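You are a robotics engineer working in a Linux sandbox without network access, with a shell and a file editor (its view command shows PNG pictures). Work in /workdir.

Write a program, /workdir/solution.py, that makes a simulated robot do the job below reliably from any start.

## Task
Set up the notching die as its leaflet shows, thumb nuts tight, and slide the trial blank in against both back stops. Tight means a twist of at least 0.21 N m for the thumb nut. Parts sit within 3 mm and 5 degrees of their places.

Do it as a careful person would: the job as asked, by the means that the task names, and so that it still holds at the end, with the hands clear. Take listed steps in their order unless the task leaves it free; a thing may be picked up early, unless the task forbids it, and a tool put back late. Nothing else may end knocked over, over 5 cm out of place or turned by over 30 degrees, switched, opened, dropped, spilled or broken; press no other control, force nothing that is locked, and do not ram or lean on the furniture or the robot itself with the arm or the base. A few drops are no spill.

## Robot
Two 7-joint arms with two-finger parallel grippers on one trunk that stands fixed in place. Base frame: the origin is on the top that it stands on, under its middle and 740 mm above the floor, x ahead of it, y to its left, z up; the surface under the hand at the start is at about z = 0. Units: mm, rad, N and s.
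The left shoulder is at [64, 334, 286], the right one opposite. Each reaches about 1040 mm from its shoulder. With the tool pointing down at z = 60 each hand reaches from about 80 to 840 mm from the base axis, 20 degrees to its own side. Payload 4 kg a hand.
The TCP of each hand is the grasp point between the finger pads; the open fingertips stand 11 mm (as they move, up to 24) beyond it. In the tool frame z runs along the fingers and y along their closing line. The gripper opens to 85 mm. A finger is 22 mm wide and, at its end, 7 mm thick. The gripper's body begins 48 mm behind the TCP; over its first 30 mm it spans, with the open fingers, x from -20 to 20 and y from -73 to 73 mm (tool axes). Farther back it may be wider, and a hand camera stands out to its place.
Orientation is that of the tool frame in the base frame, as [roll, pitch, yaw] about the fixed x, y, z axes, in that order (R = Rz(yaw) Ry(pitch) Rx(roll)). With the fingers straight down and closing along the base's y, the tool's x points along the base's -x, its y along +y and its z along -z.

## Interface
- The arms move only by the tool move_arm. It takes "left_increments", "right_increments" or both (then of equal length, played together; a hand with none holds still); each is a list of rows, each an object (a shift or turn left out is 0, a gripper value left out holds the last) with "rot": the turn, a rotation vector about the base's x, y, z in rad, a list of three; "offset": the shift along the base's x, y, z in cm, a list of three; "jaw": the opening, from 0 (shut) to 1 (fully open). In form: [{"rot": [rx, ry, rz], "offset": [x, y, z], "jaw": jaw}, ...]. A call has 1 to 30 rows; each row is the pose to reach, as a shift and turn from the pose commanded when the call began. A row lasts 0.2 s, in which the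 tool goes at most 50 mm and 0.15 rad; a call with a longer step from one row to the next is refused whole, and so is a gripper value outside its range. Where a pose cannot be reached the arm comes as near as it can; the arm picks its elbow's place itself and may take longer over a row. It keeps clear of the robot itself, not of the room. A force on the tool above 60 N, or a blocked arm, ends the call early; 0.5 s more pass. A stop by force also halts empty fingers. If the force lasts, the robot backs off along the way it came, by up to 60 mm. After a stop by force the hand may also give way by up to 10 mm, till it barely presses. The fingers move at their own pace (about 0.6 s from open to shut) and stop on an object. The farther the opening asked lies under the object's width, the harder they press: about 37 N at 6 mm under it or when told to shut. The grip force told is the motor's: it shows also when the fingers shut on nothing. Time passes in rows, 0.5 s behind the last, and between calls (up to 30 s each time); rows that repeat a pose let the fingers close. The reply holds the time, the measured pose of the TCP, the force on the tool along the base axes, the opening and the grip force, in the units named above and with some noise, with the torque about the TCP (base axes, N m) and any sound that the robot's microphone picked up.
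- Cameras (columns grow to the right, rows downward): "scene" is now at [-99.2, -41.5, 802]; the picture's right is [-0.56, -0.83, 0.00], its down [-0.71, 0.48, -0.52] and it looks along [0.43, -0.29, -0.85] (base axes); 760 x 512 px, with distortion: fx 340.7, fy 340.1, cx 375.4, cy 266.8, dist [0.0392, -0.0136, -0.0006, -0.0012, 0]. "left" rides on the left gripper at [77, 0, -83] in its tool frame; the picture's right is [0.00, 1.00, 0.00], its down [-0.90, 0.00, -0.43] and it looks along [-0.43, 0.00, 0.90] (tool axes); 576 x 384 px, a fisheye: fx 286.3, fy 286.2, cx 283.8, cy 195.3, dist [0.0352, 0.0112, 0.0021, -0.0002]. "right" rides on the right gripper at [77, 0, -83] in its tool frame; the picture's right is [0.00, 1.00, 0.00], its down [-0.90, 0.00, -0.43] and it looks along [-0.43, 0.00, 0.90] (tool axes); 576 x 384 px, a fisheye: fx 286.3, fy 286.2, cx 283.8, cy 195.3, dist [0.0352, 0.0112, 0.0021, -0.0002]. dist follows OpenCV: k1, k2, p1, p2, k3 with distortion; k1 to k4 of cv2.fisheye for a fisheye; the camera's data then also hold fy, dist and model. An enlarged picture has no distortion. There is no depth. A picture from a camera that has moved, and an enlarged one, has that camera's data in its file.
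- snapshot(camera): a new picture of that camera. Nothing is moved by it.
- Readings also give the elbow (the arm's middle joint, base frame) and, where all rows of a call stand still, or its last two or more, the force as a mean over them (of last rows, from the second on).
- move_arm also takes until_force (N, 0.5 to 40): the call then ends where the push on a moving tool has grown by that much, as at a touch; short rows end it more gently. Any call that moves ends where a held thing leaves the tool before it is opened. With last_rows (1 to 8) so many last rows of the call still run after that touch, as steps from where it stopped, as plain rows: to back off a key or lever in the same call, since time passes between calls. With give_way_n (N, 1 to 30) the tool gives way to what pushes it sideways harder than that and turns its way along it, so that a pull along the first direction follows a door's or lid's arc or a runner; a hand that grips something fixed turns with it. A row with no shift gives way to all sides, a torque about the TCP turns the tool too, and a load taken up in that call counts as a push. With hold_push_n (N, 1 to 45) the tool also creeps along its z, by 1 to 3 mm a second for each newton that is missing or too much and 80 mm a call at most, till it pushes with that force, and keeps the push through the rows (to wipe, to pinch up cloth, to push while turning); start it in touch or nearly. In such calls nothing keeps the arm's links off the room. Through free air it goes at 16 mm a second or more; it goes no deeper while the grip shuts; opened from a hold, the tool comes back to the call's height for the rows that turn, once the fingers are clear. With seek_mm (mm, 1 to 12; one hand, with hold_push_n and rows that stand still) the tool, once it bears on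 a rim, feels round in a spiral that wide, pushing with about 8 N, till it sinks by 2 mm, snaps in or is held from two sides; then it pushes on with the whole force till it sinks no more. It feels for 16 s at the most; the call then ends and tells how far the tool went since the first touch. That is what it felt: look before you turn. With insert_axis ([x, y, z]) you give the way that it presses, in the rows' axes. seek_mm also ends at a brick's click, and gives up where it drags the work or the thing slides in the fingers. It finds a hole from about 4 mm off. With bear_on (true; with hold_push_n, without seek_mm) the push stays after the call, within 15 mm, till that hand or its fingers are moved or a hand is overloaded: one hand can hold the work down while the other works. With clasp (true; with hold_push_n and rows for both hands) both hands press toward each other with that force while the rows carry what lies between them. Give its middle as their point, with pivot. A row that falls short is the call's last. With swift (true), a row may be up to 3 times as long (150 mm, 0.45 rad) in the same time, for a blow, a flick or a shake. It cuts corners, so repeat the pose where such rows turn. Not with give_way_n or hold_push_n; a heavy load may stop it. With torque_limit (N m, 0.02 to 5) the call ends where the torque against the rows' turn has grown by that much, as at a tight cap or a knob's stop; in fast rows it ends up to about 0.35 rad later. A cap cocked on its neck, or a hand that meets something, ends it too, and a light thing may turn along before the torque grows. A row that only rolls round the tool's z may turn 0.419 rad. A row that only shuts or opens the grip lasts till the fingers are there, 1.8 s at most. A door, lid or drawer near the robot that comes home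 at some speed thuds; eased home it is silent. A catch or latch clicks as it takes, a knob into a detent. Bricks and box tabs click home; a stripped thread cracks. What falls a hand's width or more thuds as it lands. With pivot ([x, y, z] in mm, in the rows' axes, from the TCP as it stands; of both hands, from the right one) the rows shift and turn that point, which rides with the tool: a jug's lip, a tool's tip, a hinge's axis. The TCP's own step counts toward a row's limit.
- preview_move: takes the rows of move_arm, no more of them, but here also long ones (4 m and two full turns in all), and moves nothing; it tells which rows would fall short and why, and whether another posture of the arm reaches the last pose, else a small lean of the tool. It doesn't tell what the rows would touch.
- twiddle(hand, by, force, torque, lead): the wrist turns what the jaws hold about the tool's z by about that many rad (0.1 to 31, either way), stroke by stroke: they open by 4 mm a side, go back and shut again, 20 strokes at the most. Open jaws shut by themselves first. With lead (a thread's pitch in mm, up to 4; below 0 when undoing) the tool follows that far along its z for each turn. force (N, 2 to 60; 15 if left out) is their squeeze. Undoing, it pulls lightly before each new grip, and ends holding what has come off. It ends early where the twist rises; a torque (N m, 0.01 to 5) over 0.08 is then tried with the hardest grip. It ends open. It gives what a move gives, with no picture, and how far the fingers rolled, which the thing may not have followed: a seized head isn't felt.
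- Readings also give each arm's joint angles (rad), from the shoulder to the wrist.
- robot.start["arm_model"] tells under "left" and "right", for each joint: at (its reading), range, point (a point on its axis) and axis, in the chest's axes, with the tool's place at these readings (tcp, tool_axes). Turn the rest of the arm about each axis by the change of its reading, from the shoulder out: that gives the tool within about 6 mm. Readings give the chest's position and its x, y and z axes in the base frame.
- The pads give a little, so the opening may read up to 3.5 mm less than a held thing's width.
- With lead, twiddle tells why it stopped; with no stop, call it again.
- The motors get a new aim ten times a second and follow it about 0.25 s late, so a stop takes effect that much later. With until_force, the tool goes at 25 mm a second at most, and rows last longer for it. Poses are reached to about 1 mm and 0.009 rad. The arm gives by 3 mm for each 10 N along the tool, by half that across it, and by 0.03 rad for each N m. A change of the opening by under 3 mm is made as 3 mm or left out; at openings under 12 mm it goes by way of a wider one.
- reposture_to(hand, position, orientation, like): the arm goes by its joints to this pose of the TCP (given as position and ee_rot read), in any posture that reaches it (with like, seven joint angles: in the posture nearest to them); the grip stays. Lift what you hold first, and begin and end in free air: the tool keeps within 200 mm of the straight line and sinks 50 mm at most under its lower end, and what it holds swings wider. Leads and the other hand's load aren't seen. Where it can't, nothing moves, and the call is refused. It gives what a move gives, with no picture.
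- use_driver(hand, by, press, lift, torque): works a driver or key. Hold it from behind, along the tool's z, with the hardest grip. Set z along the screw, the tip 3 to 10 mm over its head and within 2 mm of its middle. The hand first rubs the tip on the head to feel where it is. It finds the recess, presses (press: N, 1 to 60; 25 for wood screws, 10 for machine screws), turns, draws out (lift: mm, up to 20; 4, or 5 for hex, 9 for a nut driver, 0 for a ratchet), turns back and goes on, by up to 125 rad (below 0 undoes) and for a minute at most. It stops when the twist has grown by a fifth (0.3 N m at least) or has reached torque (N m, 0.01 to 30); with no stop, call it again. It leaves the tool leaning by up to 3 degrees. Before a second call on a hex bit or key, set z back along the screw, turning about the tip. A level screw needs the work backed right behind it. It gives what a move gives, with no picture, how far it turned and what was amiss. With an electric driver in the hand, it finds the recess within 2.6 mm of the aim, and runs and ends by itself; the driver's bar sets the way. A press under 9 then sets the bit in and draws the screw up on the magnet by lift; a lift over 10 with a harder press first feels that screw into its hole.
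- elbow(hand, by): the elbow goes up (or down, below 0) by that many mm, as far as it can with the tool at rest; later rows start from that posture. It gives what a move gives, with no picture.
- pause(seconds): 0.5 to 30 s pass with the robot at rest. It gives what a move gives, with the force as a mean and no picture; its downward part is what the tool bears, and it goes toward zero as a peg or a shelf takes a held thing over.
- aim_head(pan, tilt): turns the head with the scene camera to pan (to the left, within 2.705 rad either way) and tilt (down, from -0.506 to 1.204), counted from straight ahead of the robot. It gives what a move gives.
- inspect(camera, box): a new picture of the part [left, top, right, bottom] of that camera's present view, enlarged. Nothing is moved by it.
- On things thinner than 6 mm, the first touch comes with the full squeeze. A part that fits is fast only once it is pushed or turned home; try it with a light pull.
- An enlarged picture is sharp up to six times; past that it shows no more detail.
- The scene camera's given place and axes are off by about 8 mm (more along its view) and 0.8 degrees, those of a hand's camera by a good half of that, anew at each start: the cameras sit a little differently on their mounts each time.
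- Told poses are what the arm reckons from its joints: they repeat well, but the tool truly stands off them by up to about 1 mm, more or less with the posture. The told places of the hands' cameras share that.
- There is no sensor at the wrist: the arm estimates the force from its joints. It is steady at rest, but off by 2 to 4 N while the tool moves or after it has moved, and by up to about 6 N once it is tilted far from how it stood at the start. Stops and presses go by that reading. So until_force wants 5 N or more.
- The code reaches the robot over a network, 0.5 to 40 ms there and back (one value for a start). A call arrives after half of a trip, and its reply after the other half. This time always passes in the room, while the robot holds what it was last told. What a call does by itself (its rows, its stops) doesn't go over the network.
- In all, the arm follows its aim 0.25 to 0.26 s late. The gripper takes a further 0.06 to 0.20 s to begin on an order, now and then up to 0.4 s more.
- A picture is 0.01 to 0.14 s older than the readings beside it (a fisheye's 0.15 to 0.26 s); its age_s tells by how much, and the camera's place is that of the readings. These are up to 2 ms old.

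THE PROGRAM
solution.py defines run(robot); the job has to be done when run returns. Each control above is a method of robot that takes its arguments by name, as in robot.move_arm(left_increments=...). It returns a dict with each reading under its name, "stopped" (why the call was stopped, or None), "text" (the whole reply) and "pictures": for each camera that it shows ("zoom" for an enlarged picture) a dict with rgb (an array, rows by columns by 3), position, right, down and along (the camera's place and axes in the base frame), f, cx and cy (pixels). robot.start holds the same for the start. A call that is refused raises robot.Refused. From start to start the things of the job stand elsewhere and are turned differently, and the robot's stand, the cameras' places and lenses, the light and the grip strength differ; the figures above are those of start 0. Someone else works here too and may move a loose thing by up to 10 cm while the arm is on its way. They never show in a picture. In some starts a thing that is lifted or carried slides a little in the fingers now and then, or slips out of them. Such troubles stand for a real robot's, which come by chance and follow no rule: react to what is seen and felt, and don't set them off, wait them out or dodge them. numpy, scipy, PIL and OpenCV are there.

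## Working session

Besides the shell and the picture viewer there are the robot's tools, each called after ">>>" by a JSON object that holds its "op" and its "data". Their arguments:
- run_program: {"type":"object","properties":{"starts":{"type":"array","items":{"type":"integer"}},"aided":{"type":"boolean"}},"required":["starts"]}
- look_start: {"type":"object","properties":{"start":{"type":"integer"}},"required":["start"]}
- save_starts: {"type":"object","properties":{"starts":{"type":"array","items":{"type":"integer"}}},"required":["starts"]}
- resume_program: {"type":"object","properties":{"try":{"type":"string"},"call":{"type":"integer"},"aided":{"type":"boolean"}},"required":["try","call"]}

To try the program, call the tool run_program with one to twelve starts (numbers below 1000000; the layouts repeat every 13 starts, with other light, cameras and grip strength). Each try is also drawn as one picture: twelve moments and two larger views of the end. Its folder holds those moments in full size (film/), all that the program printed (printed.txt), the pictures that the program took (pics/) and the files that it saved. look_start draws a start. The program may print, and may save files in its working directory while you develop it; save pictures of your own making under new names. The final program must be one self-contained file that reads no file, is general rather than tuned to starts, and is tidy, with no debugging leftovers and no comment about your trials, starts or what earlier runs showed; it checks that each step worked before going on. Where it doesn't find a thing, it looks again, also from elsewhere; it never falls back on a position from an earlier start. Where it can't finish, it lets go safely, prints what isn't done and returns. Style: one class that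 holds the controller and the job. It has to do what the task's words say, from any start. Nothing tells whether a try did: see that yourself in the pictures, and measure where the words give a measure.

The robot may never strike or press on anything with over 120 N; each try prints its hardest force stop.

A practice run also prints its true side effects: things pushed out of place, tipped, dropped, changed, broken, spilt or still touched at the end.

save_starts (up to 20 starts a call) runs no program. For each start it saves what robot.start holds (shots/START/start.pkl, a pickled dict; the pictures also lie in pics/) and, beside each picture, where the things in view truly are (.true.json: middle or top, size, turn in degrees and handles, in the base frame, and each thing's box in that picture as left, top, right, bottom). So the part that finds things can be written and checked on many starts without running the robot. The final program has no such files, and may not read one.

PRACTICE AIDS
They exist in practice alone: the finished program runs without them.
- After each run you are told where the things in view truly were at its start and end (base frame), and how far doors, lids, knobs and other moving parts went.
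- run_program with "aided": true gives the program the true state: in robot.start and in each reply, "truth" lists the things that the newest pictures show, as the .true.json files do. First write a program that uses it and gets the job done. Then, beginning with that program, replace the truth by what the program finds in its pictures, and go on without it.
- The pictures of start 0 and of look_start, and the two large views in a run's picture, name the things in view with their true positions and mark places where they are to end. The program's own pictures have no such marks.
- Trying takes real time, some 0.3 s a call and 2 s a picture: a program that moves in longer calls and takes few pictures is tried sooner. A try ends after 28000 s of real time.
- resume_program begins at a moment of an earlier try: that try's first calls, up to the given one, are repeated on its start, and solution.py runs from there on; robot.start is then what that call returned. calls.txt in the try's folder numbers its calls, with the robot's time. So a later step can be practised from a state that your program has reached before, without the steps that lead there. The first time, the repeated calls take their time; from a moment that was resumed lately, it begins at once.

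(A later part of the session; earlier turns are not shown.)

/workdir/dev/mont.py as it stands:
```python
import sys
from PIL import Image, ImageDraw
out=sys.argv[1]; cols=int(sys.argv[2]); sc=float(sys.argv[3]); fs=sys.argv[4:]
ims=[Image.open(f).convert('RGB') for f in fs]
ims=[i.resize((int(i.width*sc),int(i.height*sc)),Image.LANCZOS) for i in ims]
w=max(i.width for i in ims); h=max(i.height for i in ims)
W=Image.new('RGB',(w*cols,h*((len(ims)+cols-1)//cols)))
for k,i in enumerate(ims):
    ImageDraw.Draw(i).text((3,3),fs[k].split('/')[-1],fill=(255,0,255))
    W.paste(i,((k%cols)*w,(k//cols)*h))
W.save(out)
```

>>> {"op": "run_program", "data": {"starts": [1], "aided": true}}

```text
start 1: the program ran to its end; ended at 261 s after 33 calls; force stops 0; side effects: none; picture: runs/006_start1/film.png
truly, at the start (base frame, mm): die insert middle [159.0, 205.0, 7.0], turned -98.0 degrees; die insert middle [292.0, 548.0, 7.0], turned 17.0 degrees; die insert middle [442.0, -167.0, 7.0], turned 43.0 degrees; die insert middle [430.0, 4.0, 7.0], turned 39.0 degrees; back stop middle [173.0, -43.0, 15.0], turned 85.0 degrees; side gauge middle [566.0, 535.0, 4.0], turned 167.0 degrees; stripper bar middle [423.0, 421.0, 5.0], turned 32.0 degrees; back stop middle [149.0, -210.0, 15.0], turned -100.0 degrees; side gauge middle [89.0, -142.0, 4.0], turned 74.0 degrees; stripper bar middle [182.0, 56.0, 5.0], turned 25.0 degrees; trial blank middle [253.0, 426.0, 40.0], turned -98.0 degrees; thumb nut middle [329.0, -45.0, 8.0], turned 106.0 degrees; thumb nut middle [276.0, -72.0, 8.0], turned 81.0 degrees; die leaflet middle [603.0, 149.0, 133.0], turned -87.0 degrees; stop holder middle [291.0, -165.0, 9.0], turned -90.0 degrees; blank stand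 middle [268.0, 423.0, 20.0], turned -98.0 degrees
truly, at the end (base frame, mm): die insert middle [159.0, 205.0, 7.0], turned -98.0 degrees; die insert middle [292.0, 548.0, 7.0], turned 17.0 degrees; die insert middle [442.0, -167.0, 7.0], turned 43.0 degrees; die insert middle [430.0, 4.0, 7.0], turned 39.0 degrees; back stop middle [173.0, -43.0, 15.0], turned 85.0 degrees; side gauge middle [566.0, 535.0, 4.0], turned 167.0 degrees; stripper bar middle [423.0, 421.0, 5.0], turned 32.0 degrees; back stop middle [149.0, -210.0, 15.0], turned -100.0 degrees; side gauge middle [89.0, -142.0, 4.0], turned 74.0 degrees; stripper bar middle [182.0, 56.0, 5.0], turned 25.0 degrees; trial blank middle [253.0, 426.0, 40.0], turned -98.0 degrees; thumb nut middle [329.0, -45.0, 8.0], turned 106.0 degrees; thumb nut middle [331.0, 64.0, 89.0], turned 79.0 degrees; stop holder middle [291.0, -165.0, 9.0], turned -90.0 degrees; die leaflet middle [603.0, 149.0, 133.0], turned -87.0 degrees; clamp washer middle [301.0, 628.0, 15.0], turned -90.0 degrees
eft_position: [249.7, 649.6, 349.9]
left_ee_rot: [3.142, 0.0, 1.005]
left_contact_force: [-0.4, -0.3, -1.9]
left_mean force: [-0.43, -0.3, -1.8]
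left_moment: [0.12, -0.12, 0.05]
left_opening: 85.1
left_grasp_force: 0.1
left_joint angles: [-0.972, 0.141, 0.079, 1.566, -0.01, 1.435, 0.045]
left_elbow: [88.8, 383.1, 702.0]
right_position: [275.8, -72.1, 27.3]
right_ee_rot: [3.138, -0.002, 0.005]
right_contact_force: [0.3, 3.3, 0.7]
right_mean force: [0.22, 3.39, 0.8]
right_moment: [-0.42, 0.07, 0.23]
right_opening: 27.7
right_grasp_force: 35.0
right_joint angles: [0.864, 0.595, -0.012, 2.218, 0.033, 0.332, -0.902]
right_elbow: [217.1, -154.0, 633.8]
right joints allow a turn about the tool's z of: [3.316, -5.236]
chest position: [-0.0, 0.1, 285.7]
chest axes: [[1.0, 0.0, 0.0], [0.0, 1.0, 0.0], [0.0, 0.0, 1.0]]
head pan, tilt: [0.106, 1.197]
clock: 67.9
left_position: [249.7, 649.6, 350.0]
left_ee_rot: [3.142, 0.0, 1.005]
left_contact_force: [-0.4, -0.2, -2.0]
left_moment: [0.1, -0.16, 0.04]
left_opening: 85.1
left_grasp_force: 0.1
left_joint angles: [-0.972, 0.141, 0.079, 1.566, -0.01, 1.435, 0.045]
left_elbow: [88.8, 383.1, 702.0]
right_position: [331.0, 63.5, 116.8]
right_ee_rot: [3.136, -0.002, -0.004]
right_contact_force: [-1.1, 0.4, 4.0]
right_moment: [-0.32, 0.03, 0.07]
right_opening: 27.1
right_grasp_force: 35.4
right_joint angles: [0.967, 0.607, 0.0, 1.672, 0.007, 0.866, -0.976]
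right_elbow: [201.2, -135.0, 631.0]
right joints allow a turn about the tool's z of: [2.967, -4.887]
chest position: [-0.0, 0.1, 285.7]
chest axes: [[1.0, 0.0, 0.0], [0.0, 1.0, 0.0], [0.0, 0.0, 1.0]]
head pan, tilt: [0.106, 1.197]
clock: 129.6
 [331.1, 63.2, 114.7] [3.138, 0.007, -2.625] [-0.2, 0.8, 1.0] [-0.14, 0.06, 0.04] 41.2 None , tilt: [0.106, 1.197]
fingers rolled: 15.184
strokes: 6
clock: 200.9
 [330.4, 63.1, 112.9] [-3.13, 0.014, -2.632] [-0.8, 0.7, -0.6] [-0.11, 0.07, -0.02] 41.2 None , tilt: [0.106, 1.197]
fingers rolled: 15.708
strokes: 6
clock: 249.7
 [330.5, 63.2, 112.0] [3.14, -0.016, 0.045] [-0.8, 1.5, 0.1] [-0.33, -0.05, -0.04] 41.2 the twist at the wrist rose to the torque asked for , tilt: [0.106, 1.197]
fingers rolled: 6.51
strokes: 5
stopped: the twist at the wrist rose to the torque asked for
clock: 261.1
 [330.6, 63.2, 112.0] [3.14, -0.018, 0.025] [0.5, 1.8, 0.1] [-0.4, 0.16, -0.06] 41.2 the twist at the wrist rose to the torque asked for , tilt: [0.106, 1.197]
fingers rolled: 0.017
strokes: 2
stopped: the twist at the wrist rose to the torque asked for
```

```bash
cd /workdir; head -32 runs/006_start1/printed.txt | cut -c1-700 | grep -v '^left_'; python3 dev/mont.py dev/m.png 3 0.9 $(ls runs/006_start1/pics/*.png | grep -v 000_ | head -6)
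```

```text
repo left [-1.03  0.14  0.    1.56  0.    1.43  0.03] -> [-0.972, 0.141, 0.079, 1.566, -0.01, 1.435, 0.045] err [-0.4 -0.3 -0.2] [0.    0.    0.005] dt 8.3 None | 
no ik
repo right [-1.44  0.64 -0.    2.06 -0.41  1.5   2.95] -> [-1.457, 0.635, -0.023, 2.065, -0.401, 1.497, 2.936] err [-0.5  0.2  0.1] [-0.001  0.003 -0.002] dt 6.6 None | 
repo right [-0.87  0.51 -1.35  2.    0.56  1.09 -0.73] -> [-0.813, 0.497, -1.248, 1.974, 0.545, 1.065, -0.679] err [ 0.  -0.1 -0.2] [ 0.002 -0.002  0.   ] dt 11.2 None | 
repo right [ 1.05  0.51  1.35  2.   -0.56  1.09  0.55] -> [1.07, 0.435, 1.337, 2.026, -0.487, 1.059, 0.499] err [ 0.   0.  -0.4] [-0.002 -0.001  0.004] dt 7.2 None | 
[0.953, 0.51, 1.204, 2.108, -0.602, 0.929, 0.597]
repo right [ 0.09  0.21 -0.    2.   -0.    0.93 -0.09] -> [0.086, 0.213, 0.005, 1.997, -0.007, 0.934, -0.075] err [-0.2  0.   0.1] [0.004 0.002 0.002] dt 3.8 None | 
preview right [-300, 0, -100] {'stopped': None, 'text': 'right hand would fall short: row 1 (row 1: joint 4 at its end (1 is at the shoulder); short by 134.0 mm and 0.0 rad; no clear posture reaches the last pose from here)', 'right hand would fall short': 'row 1 (row 1: joint 4 at its end (1 is at the shoulder); short by 134.0 mm and 0.0 rad; no clear posture reaches the last pose from here)'}
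preview right [-400, 300, -100] {'stopped': None, 'text': "right hand would fall short: row 1 (row 1: the arm would meet the robot's body; short by 54.0 mm and 0.0 rad; no clear posture reaches the last pose from here; it does with the tool turned by [0.0, 0.524, 0.0] rad about the base axes)", 'right hand would fall short': "row 1 (row 1: the arm would meet the robot's body; short by 54.0 mm and 0.0 rad; no clear posture reaches the last pose from here; it does with the tool turned by [0.0, 0.524, 0.0] rad about the base axes)"}
preview right [0, 0, -100] {'stopped': None, 'text': 'every row is in reach', 'every row is in reach': ''}
repo right [ 1.15  0.73 -0.    1.13 -0.    1.28 -1.15] -> [1.133, 0.731, -0.023, 1.129, 0.016, 1.283, -1.154] err [-0.4  0.2  0. ] [-0.001 -0.     0.002] dt 3.9 None | 
preview right [-240, 130, -100] {'stopped': None, 'text': 'right hand would fall short: row 1 (row 1: the arm would meet the other arm; short by 126.0 mm and 0.0 rad; no clear posture reaches the last pose from here)', 'right hand would fall short': 'row 1 (row 1: the arm would meet the other arm; short by 126.0 mm and 0.0 rad; no clear posture reaches the last pose from here)'}
repo right [ 1.15  0.73 -0.    1.13 -0.    1.28 -2.72] -> [1.159, 0.73, 0.035, 1.133, -0.026, 1.281, -2.691] err [ 0.1 -0.2 -0.3] [-0.     0.002  0.004] dt 5.2 None | 
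preview right [-240, 130, -100] {'stopped': None, 'text': "right hand would fall short: row 1 (row 1: the arm would meet the robot's body; short by 130.0 mm and 0.0 rad; no clear posture reaches the last pose from here)", 'right hand would fall short': "row 1 (row 1: the arm would meet the robot's body; short by 130.0 mm and 0.0 rad; no clear posture reaches the last pose from here)"}
repo right [ 0.87  0.4  -0.    2.16 -0.    0.58 -0.87] -> [0.843, 0.401, -0.031, 2.164, 0.017, 0.572, -0.89] err [-0.2 -0.4 -0.2] [ 0.004 -0.    -0.004] dt 6.1 None | 
clock: 59.1
right_position: [275.8, -72.1, 27.3]
right_ee_rot: [3.138, -0.002, 0.005]
right_contact_force: [0.3, 3.3, 0.7]
right_mean force: [0.22, 3.39, 0.8]
right_moment: [-0.42, 0.07, 0.23]
right_opening: 27.7
right_grasp_force: 35.0
```

View /workdir/dev/m.png

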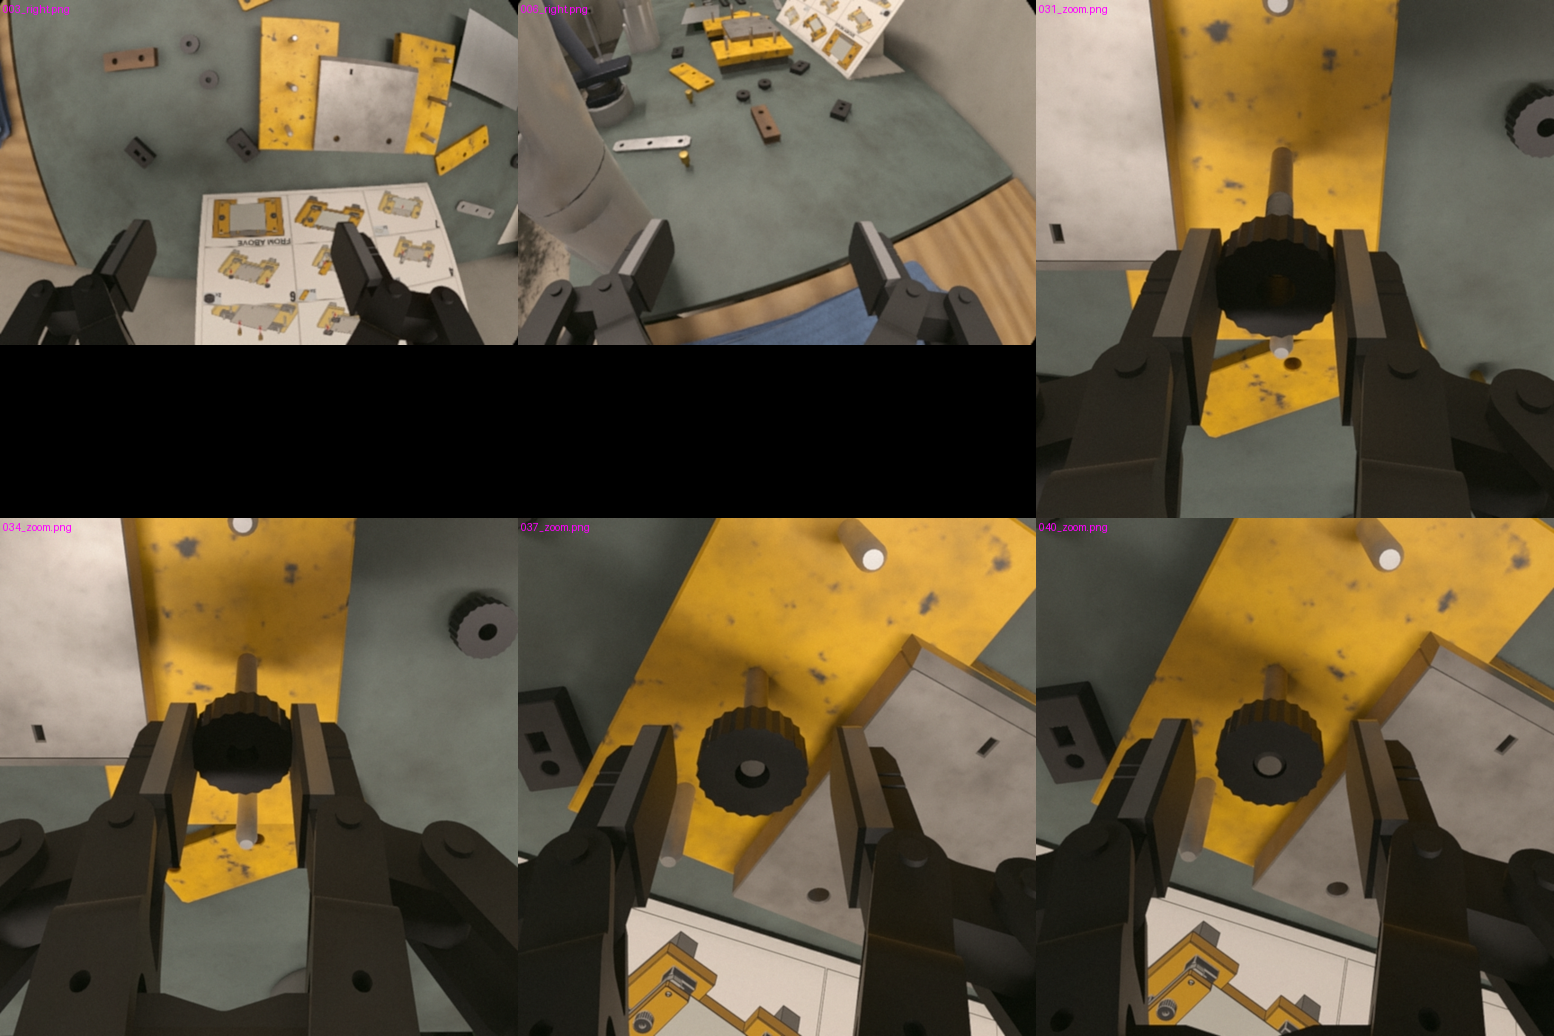

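```bash
cd /workdir
cat > dev/p1_geo.py <<'E'
"""Sets up the notching die as its leaflet shows and slides the trial blank in.

Lengths are in mm, angles in rad, poses are 4 x 4 matrices in the base frame. The die's own
frame lies on the bench midway between the two studs, with x towards the back stops.
"""
from functools import lru_cache
from itertools import product
from types import SimpleNamespace

import cv2
import numpy as np
from scipy.sparse.csgraph import dijkstra
from scipy.spatial import ConvexHull
from scipy.spatial.transform import Rotation

# ---------------------------------------------------------------------------- rigid motions

X, Y, Z = np.eye(3)


def turn(axis, angle=1.0):
    pose = np.eye(4)
    pose[:3, :3] = cv2.Rodrigues(np.asarray(axis, float) * angle)[0]
    return pose


def shift(x=0.0, y=0.0, z=0.0):
    pose = np.eye(4)
    pose[:3, 3] = x, y, z
    return pose


def inverse(pose):
    return np.linalg.inv(pose)


def moved(pose, points):
    return np.asarray(points) @ pose[:3, :3].T + pose[:3, 3]


def nudge(vector):
    """The pose for a shift and a rotation vector, given as six numbers."""
    return shift(*vector[:3]) @ turn(vector[3:])


def difference(start, end):
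    """Shift and rotation vector, in base axes, that lead from one pose to another."""
    spin = Rotation.from_matrix(end[:3, :3] @ start[:3, :3].T).as_rotvec()
    return np.r_[end[:3, 3] - start[:3, 3], spin]


def advanced(pose, vector):
    """The pose after a shift and a turn about its own origin, both in base axes."""
    result = turn(vector[3:]) @ pose
    result[:3, 3] = pose[:3, 3] + vector[:3]
    return result


def apart(one, other):
    """Distance and angle between two poses."""
    vector = difference(one, other)
    return np.linalg.norm(vector[:3]), np.linalg.norm(vector[3:])


def heading(vector):
    return np.arctan2(vector[1], vector[0])


def wrap(angle):
    return (angle + np.pi) % (2 * np.pi) - np.pi


DOWN = turn(Y, np.pi)

# ---------------------------------------------------------------------------- shapes


def solid(corners):
    """A convex body: its corners and its bounding planes, whose normals point outwards."""
    corners = np.asarray(corners, float)
    planes = np.unique(ConvexHull(corners).equations.round(6), axis=0)
    middle = corners.mean(0)
    return SimpleNamespace(corners=corners, planes=planes, middle=middle,
                           reach=np.linalg.norm(corners - middle, axis=1).max())


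def placed(bodies, pose):
    back = inverse(pose)
    return [SimpleNamespace(corners=moved(pose, body.corners), planes=body.planes @ back,
                            middle=moved(pose, body.middle), reach=body.reach) for body in bodies]


def prism(outline, low, high):
    return solid([(x, y, z) for x, y in outline for z in (low, high)])


def rectangle(x0, x1, y0, y1):
    return [(x0, y0), (x1, y0), (x1, y1), (x0, y1)]


def circle(x, y, radius, count=16):
    angles = np.arange(count) * 2 * np.pi / count
    return np.c_[x + radius * np.cos(angles), y + radius * np.sin(angles)]


def bevelled(x, y, dx, dy):
    """A rectangle of half sizes x and y with its corners cut by dx and dy."""
    half = [(x - dx, -y), (x, dy - y), (x, y - dy), (x - dx, y)]
    return half + [(-a, -b) for a, b in half]


def line(start, end, step):
    """Points along an edge, each followed by the edge's direction."""
    start, end = np.asarray(start, float), np.asarray(end, float)
    length = np.linalg.norm(end - start)
    count = max(1, round(length / step))
    points = start + np.outer((np.arange(count) + 0.5) / count, end - start)
    return np.c_[points, np.tile((end - start) / length, (count, 1))]


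def loop(outline, z, step=3.0):
    ring = [(x, y, z) for x, y in outline]
    return np.vstack([line(a, b, step) for a, b in zip(ring, ring[1:] + ring[:1])])


def rim(x, y, radius, z, count=16):
    spokes = circle(0, 0, 1, count)
    return np.c_[circle(x, y, radius, count), np.full(count, z),
                 -spokes[:, 1], spokes[:, 0], np.zeros(count)]


def shape(bodies, edges, barrels=()):
    """Bodies, sharp edges and upright cylinders (x, y, radius, low, high) of a thing."""
    corners = np.vstack([body.corners for body in bodies])
    return SimpleNamespace(bodies=bodies, edges=np.vstack(edges), barrels=barrels,
                           middle=(corners.min(0) + corners.max(0)) / 2,
                           size=corners.max(0) - corners.min(0))


def slab(outline, height, holes, step=3.0):
    """A flat part with its origin in the middle of its underside."""
    edges = [loop(outline, height - 0.4, step), loop(outline, 0.3, 2 * step)]
    return shape([prism(outline, 0, height)], edges + holes)


SHOE_TOP, PLATE_TOP, PIN_TOP, STUD_TOP = 50.0, 64.0, 84.0, 98.0
PIN_X, PIN_Y, STOP_X, STOP_Y = 57.0, 106.5, 67.0, 40.0
SHANK = 12.5


def die_shape():
    bodies = [prism(rectangle(-40, 90, -45, 45), 30, SHOE_TOP - 1),
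              prism(rectangle(-33.5, 84.5, -70, 70), SHOE_TOP, PLATE_TOP),
              prism(rectangle(-41, -33, -70, 70), SHOE_TOP, PLATE_TOP - 3)]
    edges = [loop(rectangle(-33.5, 84.5, -70, 70), PLATE_TOP - 0.2, 5),
             loop([(-85, 45), (-85, 143), (90, 143), (90, -143), (-85, -143), (-85, -45),
                   (-40, -45), (-40, 45)], SHOE_TOP - 2, 6)]
    barrels = []
    for side in (1, -1):
        bodies.append(prism(rectangle(-85, 90, 45 * side, 143 * side), 30, SHOE_TOP - 1))
        edges.append(rim(STOP_X, STOP_Y * side, 4.65, PLATE_TOP))
        for x, radius, tip, top in ((-PIN_X, 4, 2.4, PIN_TOP), (PIN_X, 4, 2.4, PIN_TOP),
                                    (0, 3.7, 3, STUD_TOP)):
            bodies.append(solid([(*p, z) for r, z in ((radius, SHOE_TOP), (radius, top - 4), (tip, top))
                                 for p in circle(x, PIN_Y * side, r, 8)]))
            edges.append(rim(x, PIN_Y * side, tip, top, 12))
            barrels.append((x, PIN_Y * side, radius, SHOE_TOP + 4, PIN_TOP - 5))
    return shape(bodies, edges, barrels)


SHAPES = {
    "die": die_shape(),
    "insert": slab(bevelled(24, 15, 1, 1), 14, [rim(11.5, 0, 4.75, 13.8, 20),
                                                loop(rectangle(-9.3, 2.5, -4.4, 4.4), 13.8, 1.5)], 2),
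    "gauge": slab(bevelled(74, 13, 9, 5), 8, [rim(-PIN_X, 0, 4.7, 7.8), rim(0, 0, 5.1, 7.8),
                                              rim(PIN_X, 0, 4.7, 7.8)]),
    "stripper": slab(bevelled(68, 23, 3, 3), 10, [rim(-PIN_X, 10, 4.6, 9.8, 24), rim(0, 10, 4.8, 9.8, 24),
                                                  rim(PIN_X, 10, 4.6, 9.8, 24)]),
    "nut": shape([prism(circle(0, 0, 13.6, 24), 0, 15)],
                 [rim(0, 0, 13.6, 15, 48), rim(0, 0, 13.6, 0, 36), rim(0, 0, 4.35, 15, 24)],
                 [(0, 0, 13.9, 1, 14)]),
    "stop": shape([prism(circle(0, 0, 4), 0, SHANK), prism(circle(0, 0, 7), SHANK, 29)],
                  [rim(0, 0, 6.7, 28.6, 32), rim(0, 0, 6.7, SHANK + 0.3, 24), rim(0, 0, 3.6, 0.3, 16)],
                  [(0, 0, 4, 1.5, SHANK - 0.5), (0, 0, 7, SHANK + 1.5, 27.5)]),
    "blank": shape([prism(rectangle(-60, 60, -92.5, 92.5), 0, 1)],
                   [loop(rectangle(-60, 60, -92.5, 92.5), 0.7, 4)]),
    "stand": shape([prism(rectangle(-40, 40, -70, 70), 0, 40)],
                   [loop(rectangle(-40, 40, -70, 70), 40, 4)]),
}

# ---------------------------------------------------------------------------- the robot

HANDS = ("left", "right")
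UPPER_ARM, FOREARM, WRIST = 420.8, 314.4, 309.5
SIGNS = {"left": np.array([-1, 1, 1, 1, 1, 1, 1]), "right": np.array([1, 1, -1, 1, -1, 1, -1])}
LIMITS = np.array([3.054, 2.199, 3.054, 2.53, 3.054, 2.042, 3.054])
CAMERA = shift(77, 0, -83) @ turn(Y, -0.4447) @ turn(Z, np.pi / 2)
OPEN = 85.0
TRUNK = [((0, 0, 0), (0, 0, 20), 58), ((35, 0, 125), (-60, 0, 110), 40),
         ((0, 0, 60), (-125, 0, 760), 30), ((-150, 0, 800), (-150, 0, 860), 110)]


def forward(shoulder, joints):
    """Elbow, wrist and tool pose of an arm."""
    q = joints
    upper = shift(*shoulder) @ turn(Z, q[0]) @ turn(Y, q[1]) @ turn(Z, q[2]) @ shift(z=UPPER_ARM)
    fore = upper @ turn(Y, q[3]) @ shift(z=FOREARM)
    tool = fore @ turn(Z, q[4]) @ turn(Y, q[5]) @ turn(Z, q[6] + np.pi) @ shift(z=WRIST)
    return upper[:3, 3], fore[:3, 3], tool


def ball_joint(pose):
    """The two sets of angles about z, y and z that make up a rotation."""
    lean = np.arccos(np.clip(pose[2, 2], -1, 1))
    if lean < 1e-4:
        return [np.array([heading(pose[:3, 0]), 0, 0])]
    first, last = heading(pose[:3, 2]), np.arctan2(pose[2, 1], -pose[2, 0])
    return [np.array([first, lean, last]), wrap(np.array([first + np.pi, -lean, last + np.pi]))]


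def postures(shoulder, tool, swivel=0.0):
    """Joint angles that reach a tool pose with the elbow swung that far from the top."""
    reach = tool[:3, 3] - WRIST * tool[:3, 2] - shoulder
    span = np.linalg.norm(reach)
    if not 200 < span < UPPER_ARM + FOREARM - 8:
        return []
    bend = np.arccos((span ** 2 - UPPER_ARM ** 2 - FOREARM ** 2) / (2 * UPPER_ARM * FOREARM))
    lead = np.arctan2(FOREARM * np.sin(bend), UPPER_ARM + FOREARM * np.cos(bend))
    upper = turn(Z, heading(reach)) @ turn(Y, np.arccos(reach[2] / span)) @ turn(Z, swivel) @ turn(Y, -lead)
    wrists = ball_joint((upper @ turn(Y, bend)).T @ tool @ turn(Z, np.pi))
    found = [np.r_[arm, bend, wrist] for arm in ball_joint(upper) for wrist in wrists]
    return sorted((q for q in found if (abs(q) < LIMITS - 0.07).all()),
                  key=lambda q: abs(q[2]) + abs(q[4]))


def fingertip(opening):
    """How far the fingertips stand beyond the TCP."""
    return np.sqrt(57.5 ** 2 - (opening / 2 - 5.7) ** 2) - 33


@lru_cache(maxsize=None)
def gripper(opening):
    """The gripper in the tool frame: its bodies, points on their faces, and both pads."""
    def bar(start, end, thickness, width):
        along = np.subtract(end, start)
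        frame = shift(0, *start) @ turn(X, -np.arctan2(*along))
        return frame, (-width, width), (-thickness, thickness), (-4, np.linalg.norm(along) + 4), 8

    pad, tip = opening / 2, fingertip(opening)
    swing = 0.699 - np.arcsin((pad - 5.7) / 57.5)
    knuckle = np.array([30.6 + 31.7 * np.cos(swing - 0.12), -83.5 + 31.7 * np.sin(swing - 0.12)])
    inner, outer = np.array([pad + 7.5, tip - 44]), np.array([pad + 24.5, tip - 51])
    boxes = []
    for side in (1, -1):
        mirror = np.array([side, 1])
        boxes += [(np.eye(4), (-11, 11), (side * pad, side * (pad + 7)), (tip - 38, tip), 5.5),
                  (np.eye(4), (-9, 9), (side * (pad + 7), side * (pad + 13)), (tip - 44, tip - 6), 6),
                  bar(inner * mirror, outer * mirror, 7, 13.5),
                  bar(outer * mirror, knuckle * mirror, 7, 14),
                  bar(inner * mirror, np.array([13.2, -77.5]) * mirror, 6, 19.5)]
    boxes += [(np.eye(4), (-20, 20), (-24, 24), (-70, -48), 12),
              (np.eye(4), (-22, 22), (-44, 44), (-100, -68), 15),
              (np.eye(4), (-56, -30), (-19, 19), (-124, -88), 13),
              (np.eye(4), (64, 99), (-14, 14), (-118, -80), 12),
              (np.eye(4), (38, 80), (-46, 46), (-182, -140), 15)]
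    bodies, points = [], []
    for frame, *spans, step in boxes:
        ticks = [np.linspace(a, b, int(np.ceil(abs(b - a) / step)) + 1) for a, b in spans]
        grid = np.array(list(product(*ticks)))
        on_face = np.any([np.isin(grid[:, k], spans[k]) for k in range(3)], axis=0)
        points.append(moved(frame, grid[on_face]))
        bodies.append(solid(moved(frame, list(product(*spans)))))
    return SimpleNamespace(bodies=bodies[:-2], points=np.vstack(points))


def segment_distance(points, start, end):
    start, along = np.asarray(start, float), np.subtract(end, start)
    share = np.clip((points - start) @ along / (along @ along), 0, 1)
    return np.linalg.norm(points - start - np.outer(share, along), axis=1)


def hidden(points, eye, bodies, grow):
    """Which points the bodies, grown by a margin, hide from an eye."""
    result = np.zeros(len(points), bool)
    for body in bodies:
        here = points @ body.planes[:, :3].T + body.planes[:, 3] - grow
        there = body.planes[:, :3] @ eye + body.planes[:, 3] - grow
        crossing = here / np.where(abs(here - there) < 1e-9, 1e-9, here - there)
        enter = np.where(here > 0, np.where(there < 0, crossing, 2), 0).max(1)
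        leave = np.where((here <= 0) & (there > 0), crossing, 1).min(1)
        result |= enter < leave
    return result

E
python3 - <<'E'
import sys; sys.path.insert(0,'dev')
from p1_geo import *
print(CAMERA.round(4)); print(len(gripper(40).points), gripper(0).points.min(0), gripper(85).points.max(0), fingertip(85),fingertip(0))
E
```

```text
[[  0.      -0.9027  -0.4302  77.    ]
 [  1.       0.       0.       0.    ]
 [  0.      -0.4302   0.9027 -83.    ]
 [  0.       0.       0.       1.    ]]
1338 [ -56.          -63.21917944 -182.        ] [99.         74.37542685 11.18155724] 11.181557238286658 24.216780755299403
```

>>> {"op": "save_starts", "data": {"starts": [13,14,15,16,17,18,19,20,21,22,23,24,25,26,27,28,29,30,31,32]}}

```text
shots/13: start.pkl, pics/000_scene.true.json, pics/000_right.true.json, pics/000_left.true.json
shots/14: start.pkl, pics/000_scene.true.json, pics/000_right.true.json, pics/000_left.true.json
shots/15: start.pkl, pics/000_scene.true.json, pics/000_right.true.json, pics/000_left.true.json
shots/16: start.pkl, pics/000_scene.true.json, pics/000_right.true.json, pics/000_left.true.json
shots/17: start.pkl, pics/000_scene.true.json, pics/000_right.true.json, pics/000_left.true.json
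shots/18: start.pkl, pics/000_scene.true.json, pics/000_right.true.json, pics/000_left.true.json
shots/19: start.pkl, pics/000_scene.true.json, pics/000_right.true.json, pics/000_left.true.json
shots/20: start.pkl, pics/000_scene.true.json, pics/000_right.true.json, pics/000_left.true.json
shots/21: start.pkl, pics/000_scene.true.json, pics/000_right.true.json, pics/000_left.true.json
shots/22: start.pkl, pics/000_scene.true.json, pics/000_right.true.json, pics/000_left.true.json
shots/23: start.pkl, pics/000_scene.true.json, pics/000_right.true.json, pics/000_left.true.json
shots/24: start.pkl, pics/000_scene.true.json, pics/000_right.true.json, pics/000_left.true.json
shots/25: start.pkl, pics/000_scene.true.json, pics/000_right.true.json, pics/000_left.true.json
shots/26: start.pkl, pics/000_scene.true.json, pics/000_right.true.json, pics/000_left.true.json
shots/27: start.pkl, pics/000_scene.true.json, pics/000_right.true.json, pics/000_left.true.json
shots/28: start.pkl, pics/000_scene.true.json, pics/000_right.true.json, pics/000_left.true.json
shots/29: start.pkl, pics/000_scene.true.json, pics/000_right.true.json, pics/000_left.true.json
shots/30: start.pkl, pics/000_scene.true.json, pics/000_right.true.json, pics/000_left.true.json
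shots/31: start.pkl, pics/000_scene.true.json, pics/000_right.true.json, pics/000_left.true.json
shots/32: start.pkl, pics/000_scene.true.json, pics/000_right.true.json, pics/000_left.true.json
```

```bash
cd /workdir && ls -la . dev runs shots | head -120
```

```text
.:
total 40
drwxr-xr-x  7 agent agent 4096 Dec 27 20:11 .
drwxr-xr-x 22 root  root  4096 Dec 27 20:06 ..
drwxr-xr-x  2 agent agent 4096 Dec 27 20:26 dev
drwxr-xr-x  2 agent agent 4096 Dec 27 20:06 pics
drwxr-xr-x  7 agent agent 4096 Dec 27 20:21 runs
drwxr-xr-x 35 agent agent 4096 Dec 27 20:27 shots
-rw-r--r--  1 agent agent 7162 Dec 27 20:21 solution.py
drwxr-xr-x  3 agent agent 4096 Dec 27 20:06 start0

dev:
total 39924
drwxr-xr-x 2 agent agent    4096 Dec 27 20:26 .
drwxr-xr-x 7 agent agent    4096 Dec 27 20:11 ..
-rw-r--r-- 1 agent agent    2583 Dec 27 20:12 base.py
-rw-r--r-- 1 agent agent     968 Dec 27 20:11 e1.py
-rw-r--r-- 1 agent agent    1888 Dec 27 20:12 e2.py
-rw-r--r-- 1 agent agent    2313 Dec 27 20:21 e3.py
-rw-r--r-- 1 agent agent    2266 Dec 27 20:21 kin.py
-rw-r--r-- 1 agent agent 1641992 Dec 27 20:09 l1.png
-rw-r--r-- 1 agent agent 1809333 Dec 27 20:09 l2.png
-rw-r--r-- 1 agent agent  850503 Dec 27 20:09 l3.png
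-rw-r--r-- 1 agent agent 1736069 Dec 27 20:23 m.png
-rw-r--r-- 1 agent agent  882870 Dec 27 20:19 m2.png
-rw-r--r-- 1 agent agent 1319964 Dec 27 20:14 m3.png
-rw-r--r-- 1 agent agent     513 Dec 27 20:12 mont.py
-rw-r--r-- 1 agent agent 1509023 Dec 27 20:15 o0.png
-rw-r--r-- 1 agent agent 1349807 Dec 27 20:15 o1.png
-rw-r--r-- 1 agent agent 1484581 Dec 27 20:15 o10.png
-rw-r--r-- 1 agent agent 1294839 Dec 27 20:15 o11.png
-rw-r--r-- 1 agent agent 1430866 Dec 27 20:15 o12.png
-rw-r--r-- 1 agent agent 1320629 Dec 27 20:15 o13.png
-rw-r--r-- 1 agent agent 1382296 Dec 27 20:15 o14.png
-rw-r--r-- 1 agent agent 1565223 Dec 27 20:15 o15.png
-rw-r--r-- 1 agent agent 1347183 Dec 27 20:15 o16.png
-rw-r--r-- 1 agent agent 1314529 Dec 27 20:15 o17.png
-rw-r--r-- 1 agent agent 1343364 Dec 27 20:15 o2.png
-rw-r--r-- 1 agent agent 1550388 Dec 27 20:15 o3.png
-rw-r--r-- 1 agent agent 1432638 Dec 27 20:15 o4.png
-rw-r--r-- 1 agent agent 1433951 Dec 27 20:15 o5.png
-rw-r--r-- 1 agent agent 1548169 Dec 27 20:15 o6.png
-rw-r--r-- 1 agent agent 1288623 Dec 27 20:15 o7.png
-rw-r--r-- 1 agent agent 1341221 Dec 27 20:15 o8.png
-rw-r--r-- 1 agent agent 1562112 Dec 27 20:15 o9.png
-rw-r--r-- 1 agent agent   12445 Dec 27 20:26 p1_geo.py
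-rw-r--r-- 1 agent agent     838 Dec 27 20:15 par.pkl
-rw-r--r-- 1 agent agent    1097 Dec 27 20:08 sheet.py
-rw-r--r-- 1 agent agent 2131589 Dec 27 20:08 sheet0.png
-rw-r--r-- 1 agent agent  557228 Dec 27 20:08 sheet12.png
-rw-r--r-- 1 agent agent 2101886 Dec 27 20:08 sheet4.png
-rw-r--r-- 1 agent agent 2208830 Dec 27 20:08 sheet8.png
-rw-r--r-- 1 agent agent    1110 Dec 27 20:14 t1.py
-rw-r--r-- 1 agent agent     392 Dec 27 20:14 t2.py
-rw-r--r-- 1 agent agent    1374 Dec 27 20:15 t3.py
-rw-r--r-- 1 agent agent    1103 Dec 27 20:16 t4.py
-rw-r--r-- 1 agent agent     891 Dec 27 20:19 t5.py
-rw-r--r-- 1 agent agent     992 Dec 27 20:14 vis0.py
-rw-r--r-- 1 agent agent    3750 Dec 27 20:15 vis1.py

runs:
total 28
drwxr-xr-x 7 agent agent 4096 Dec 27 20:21 .
drwxr-xr-x 7 agent agent 4096 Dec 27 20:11 ..
drwxr-xr-x 3 agent agent 4096 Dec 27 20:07 002_start1
drwxr-xr-x 4 agent agent 4096 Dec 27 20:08 003_start1
drwxr-xr-x 4 agent agent 4096 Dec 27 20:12 004_start1
drwxr-xr-x 4 agent agent 4096 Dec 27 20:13 005_start1
drwxr-xr-x 4 agent agent 4096 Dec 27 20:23 006_start1

shots:
total 140
drwxr-xr-x 35 agent agent 4096 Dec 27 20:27 .
drwxr-xr-x  7 agent agent 4096 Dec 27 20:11 ..
drwxr-xr-x  3 agent agent 4096 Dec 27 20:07 0
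drwxr-xr-x  3 agent agent 4096 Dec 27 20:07 1
drwxr-xr-x  3 agent agent 4096 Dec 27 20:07 10
drwxr-xr-x  3 agent agent 4096 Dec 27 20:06 11
drwxr-xr-x  3 agent agent 4096 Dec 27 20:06 12
drwxr-xr-x  3 agent agent 4096 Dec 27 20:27 13
drwxr-xr-x  3 agent agent 4096 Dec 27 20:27 14
drwxr-xr-x  3 agent agent 4096 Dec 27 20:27 15
drwxr-xr-x  3 agent agent 4096 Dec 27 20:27 16
drwxr-xr-x  3 agent agent 4096 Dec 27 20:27 17
drwxr-xr-x  3 agent agent 4096 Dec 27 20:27 18
drwxr-xr-x  3 agent agent 4096 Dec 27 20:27 19
drwxr-xr-x  3 agent agent 4096 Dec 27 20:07 2
drwxr-xr-x  3 agent agent 4096 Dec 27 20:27 20
drwxr-xr-x  3 agent agent 4096 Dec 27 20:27 21
drwxr-xr-x  3 agent agent 4096 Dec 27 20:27 22
drwxr-xr-x  3 agent agent 4096 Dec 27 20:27 23
drwxr-xr-x  3 agent agent 4096 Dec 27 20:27 24
drwxr-xr-x  3 agent agent 4096 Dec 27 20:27 25
drwxr-xr-x  3 agent agent 4096 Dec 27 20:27 26
drwxr-xr-x  3 agent agent 4096 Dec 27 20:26 27
drwxr-xr-x  3 agent agent 4096 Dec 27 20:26 28
drwxr-xr-x  3 agent agent 4096 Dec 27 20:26 29
drwxr-xr-x  3 agent agent 4096 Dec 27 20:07 3
drwxr-xr-x  3 agent agent 4096 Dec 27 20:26 30
drwxr-xr-x  3 agent agent 4096 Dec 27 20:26 31
drwxr-xr-x  3 agent agent 4096 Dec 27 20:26 32
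drwxr-xr-x  3 agent agent 4096 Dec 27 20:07 4
drwxr-xr-x  3 agent agent 4096 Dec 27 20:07 5
drwxr-xr-x  3 agent agent 4096 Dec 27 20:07 6
drwxr-xr-x  3 agent agent 4096 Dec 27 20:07 7
drwxr-xr-x  3 agent agent 4096 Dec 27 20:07 8
drwxr-xr-x  3 agent agent 4096 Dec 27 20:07 9
```

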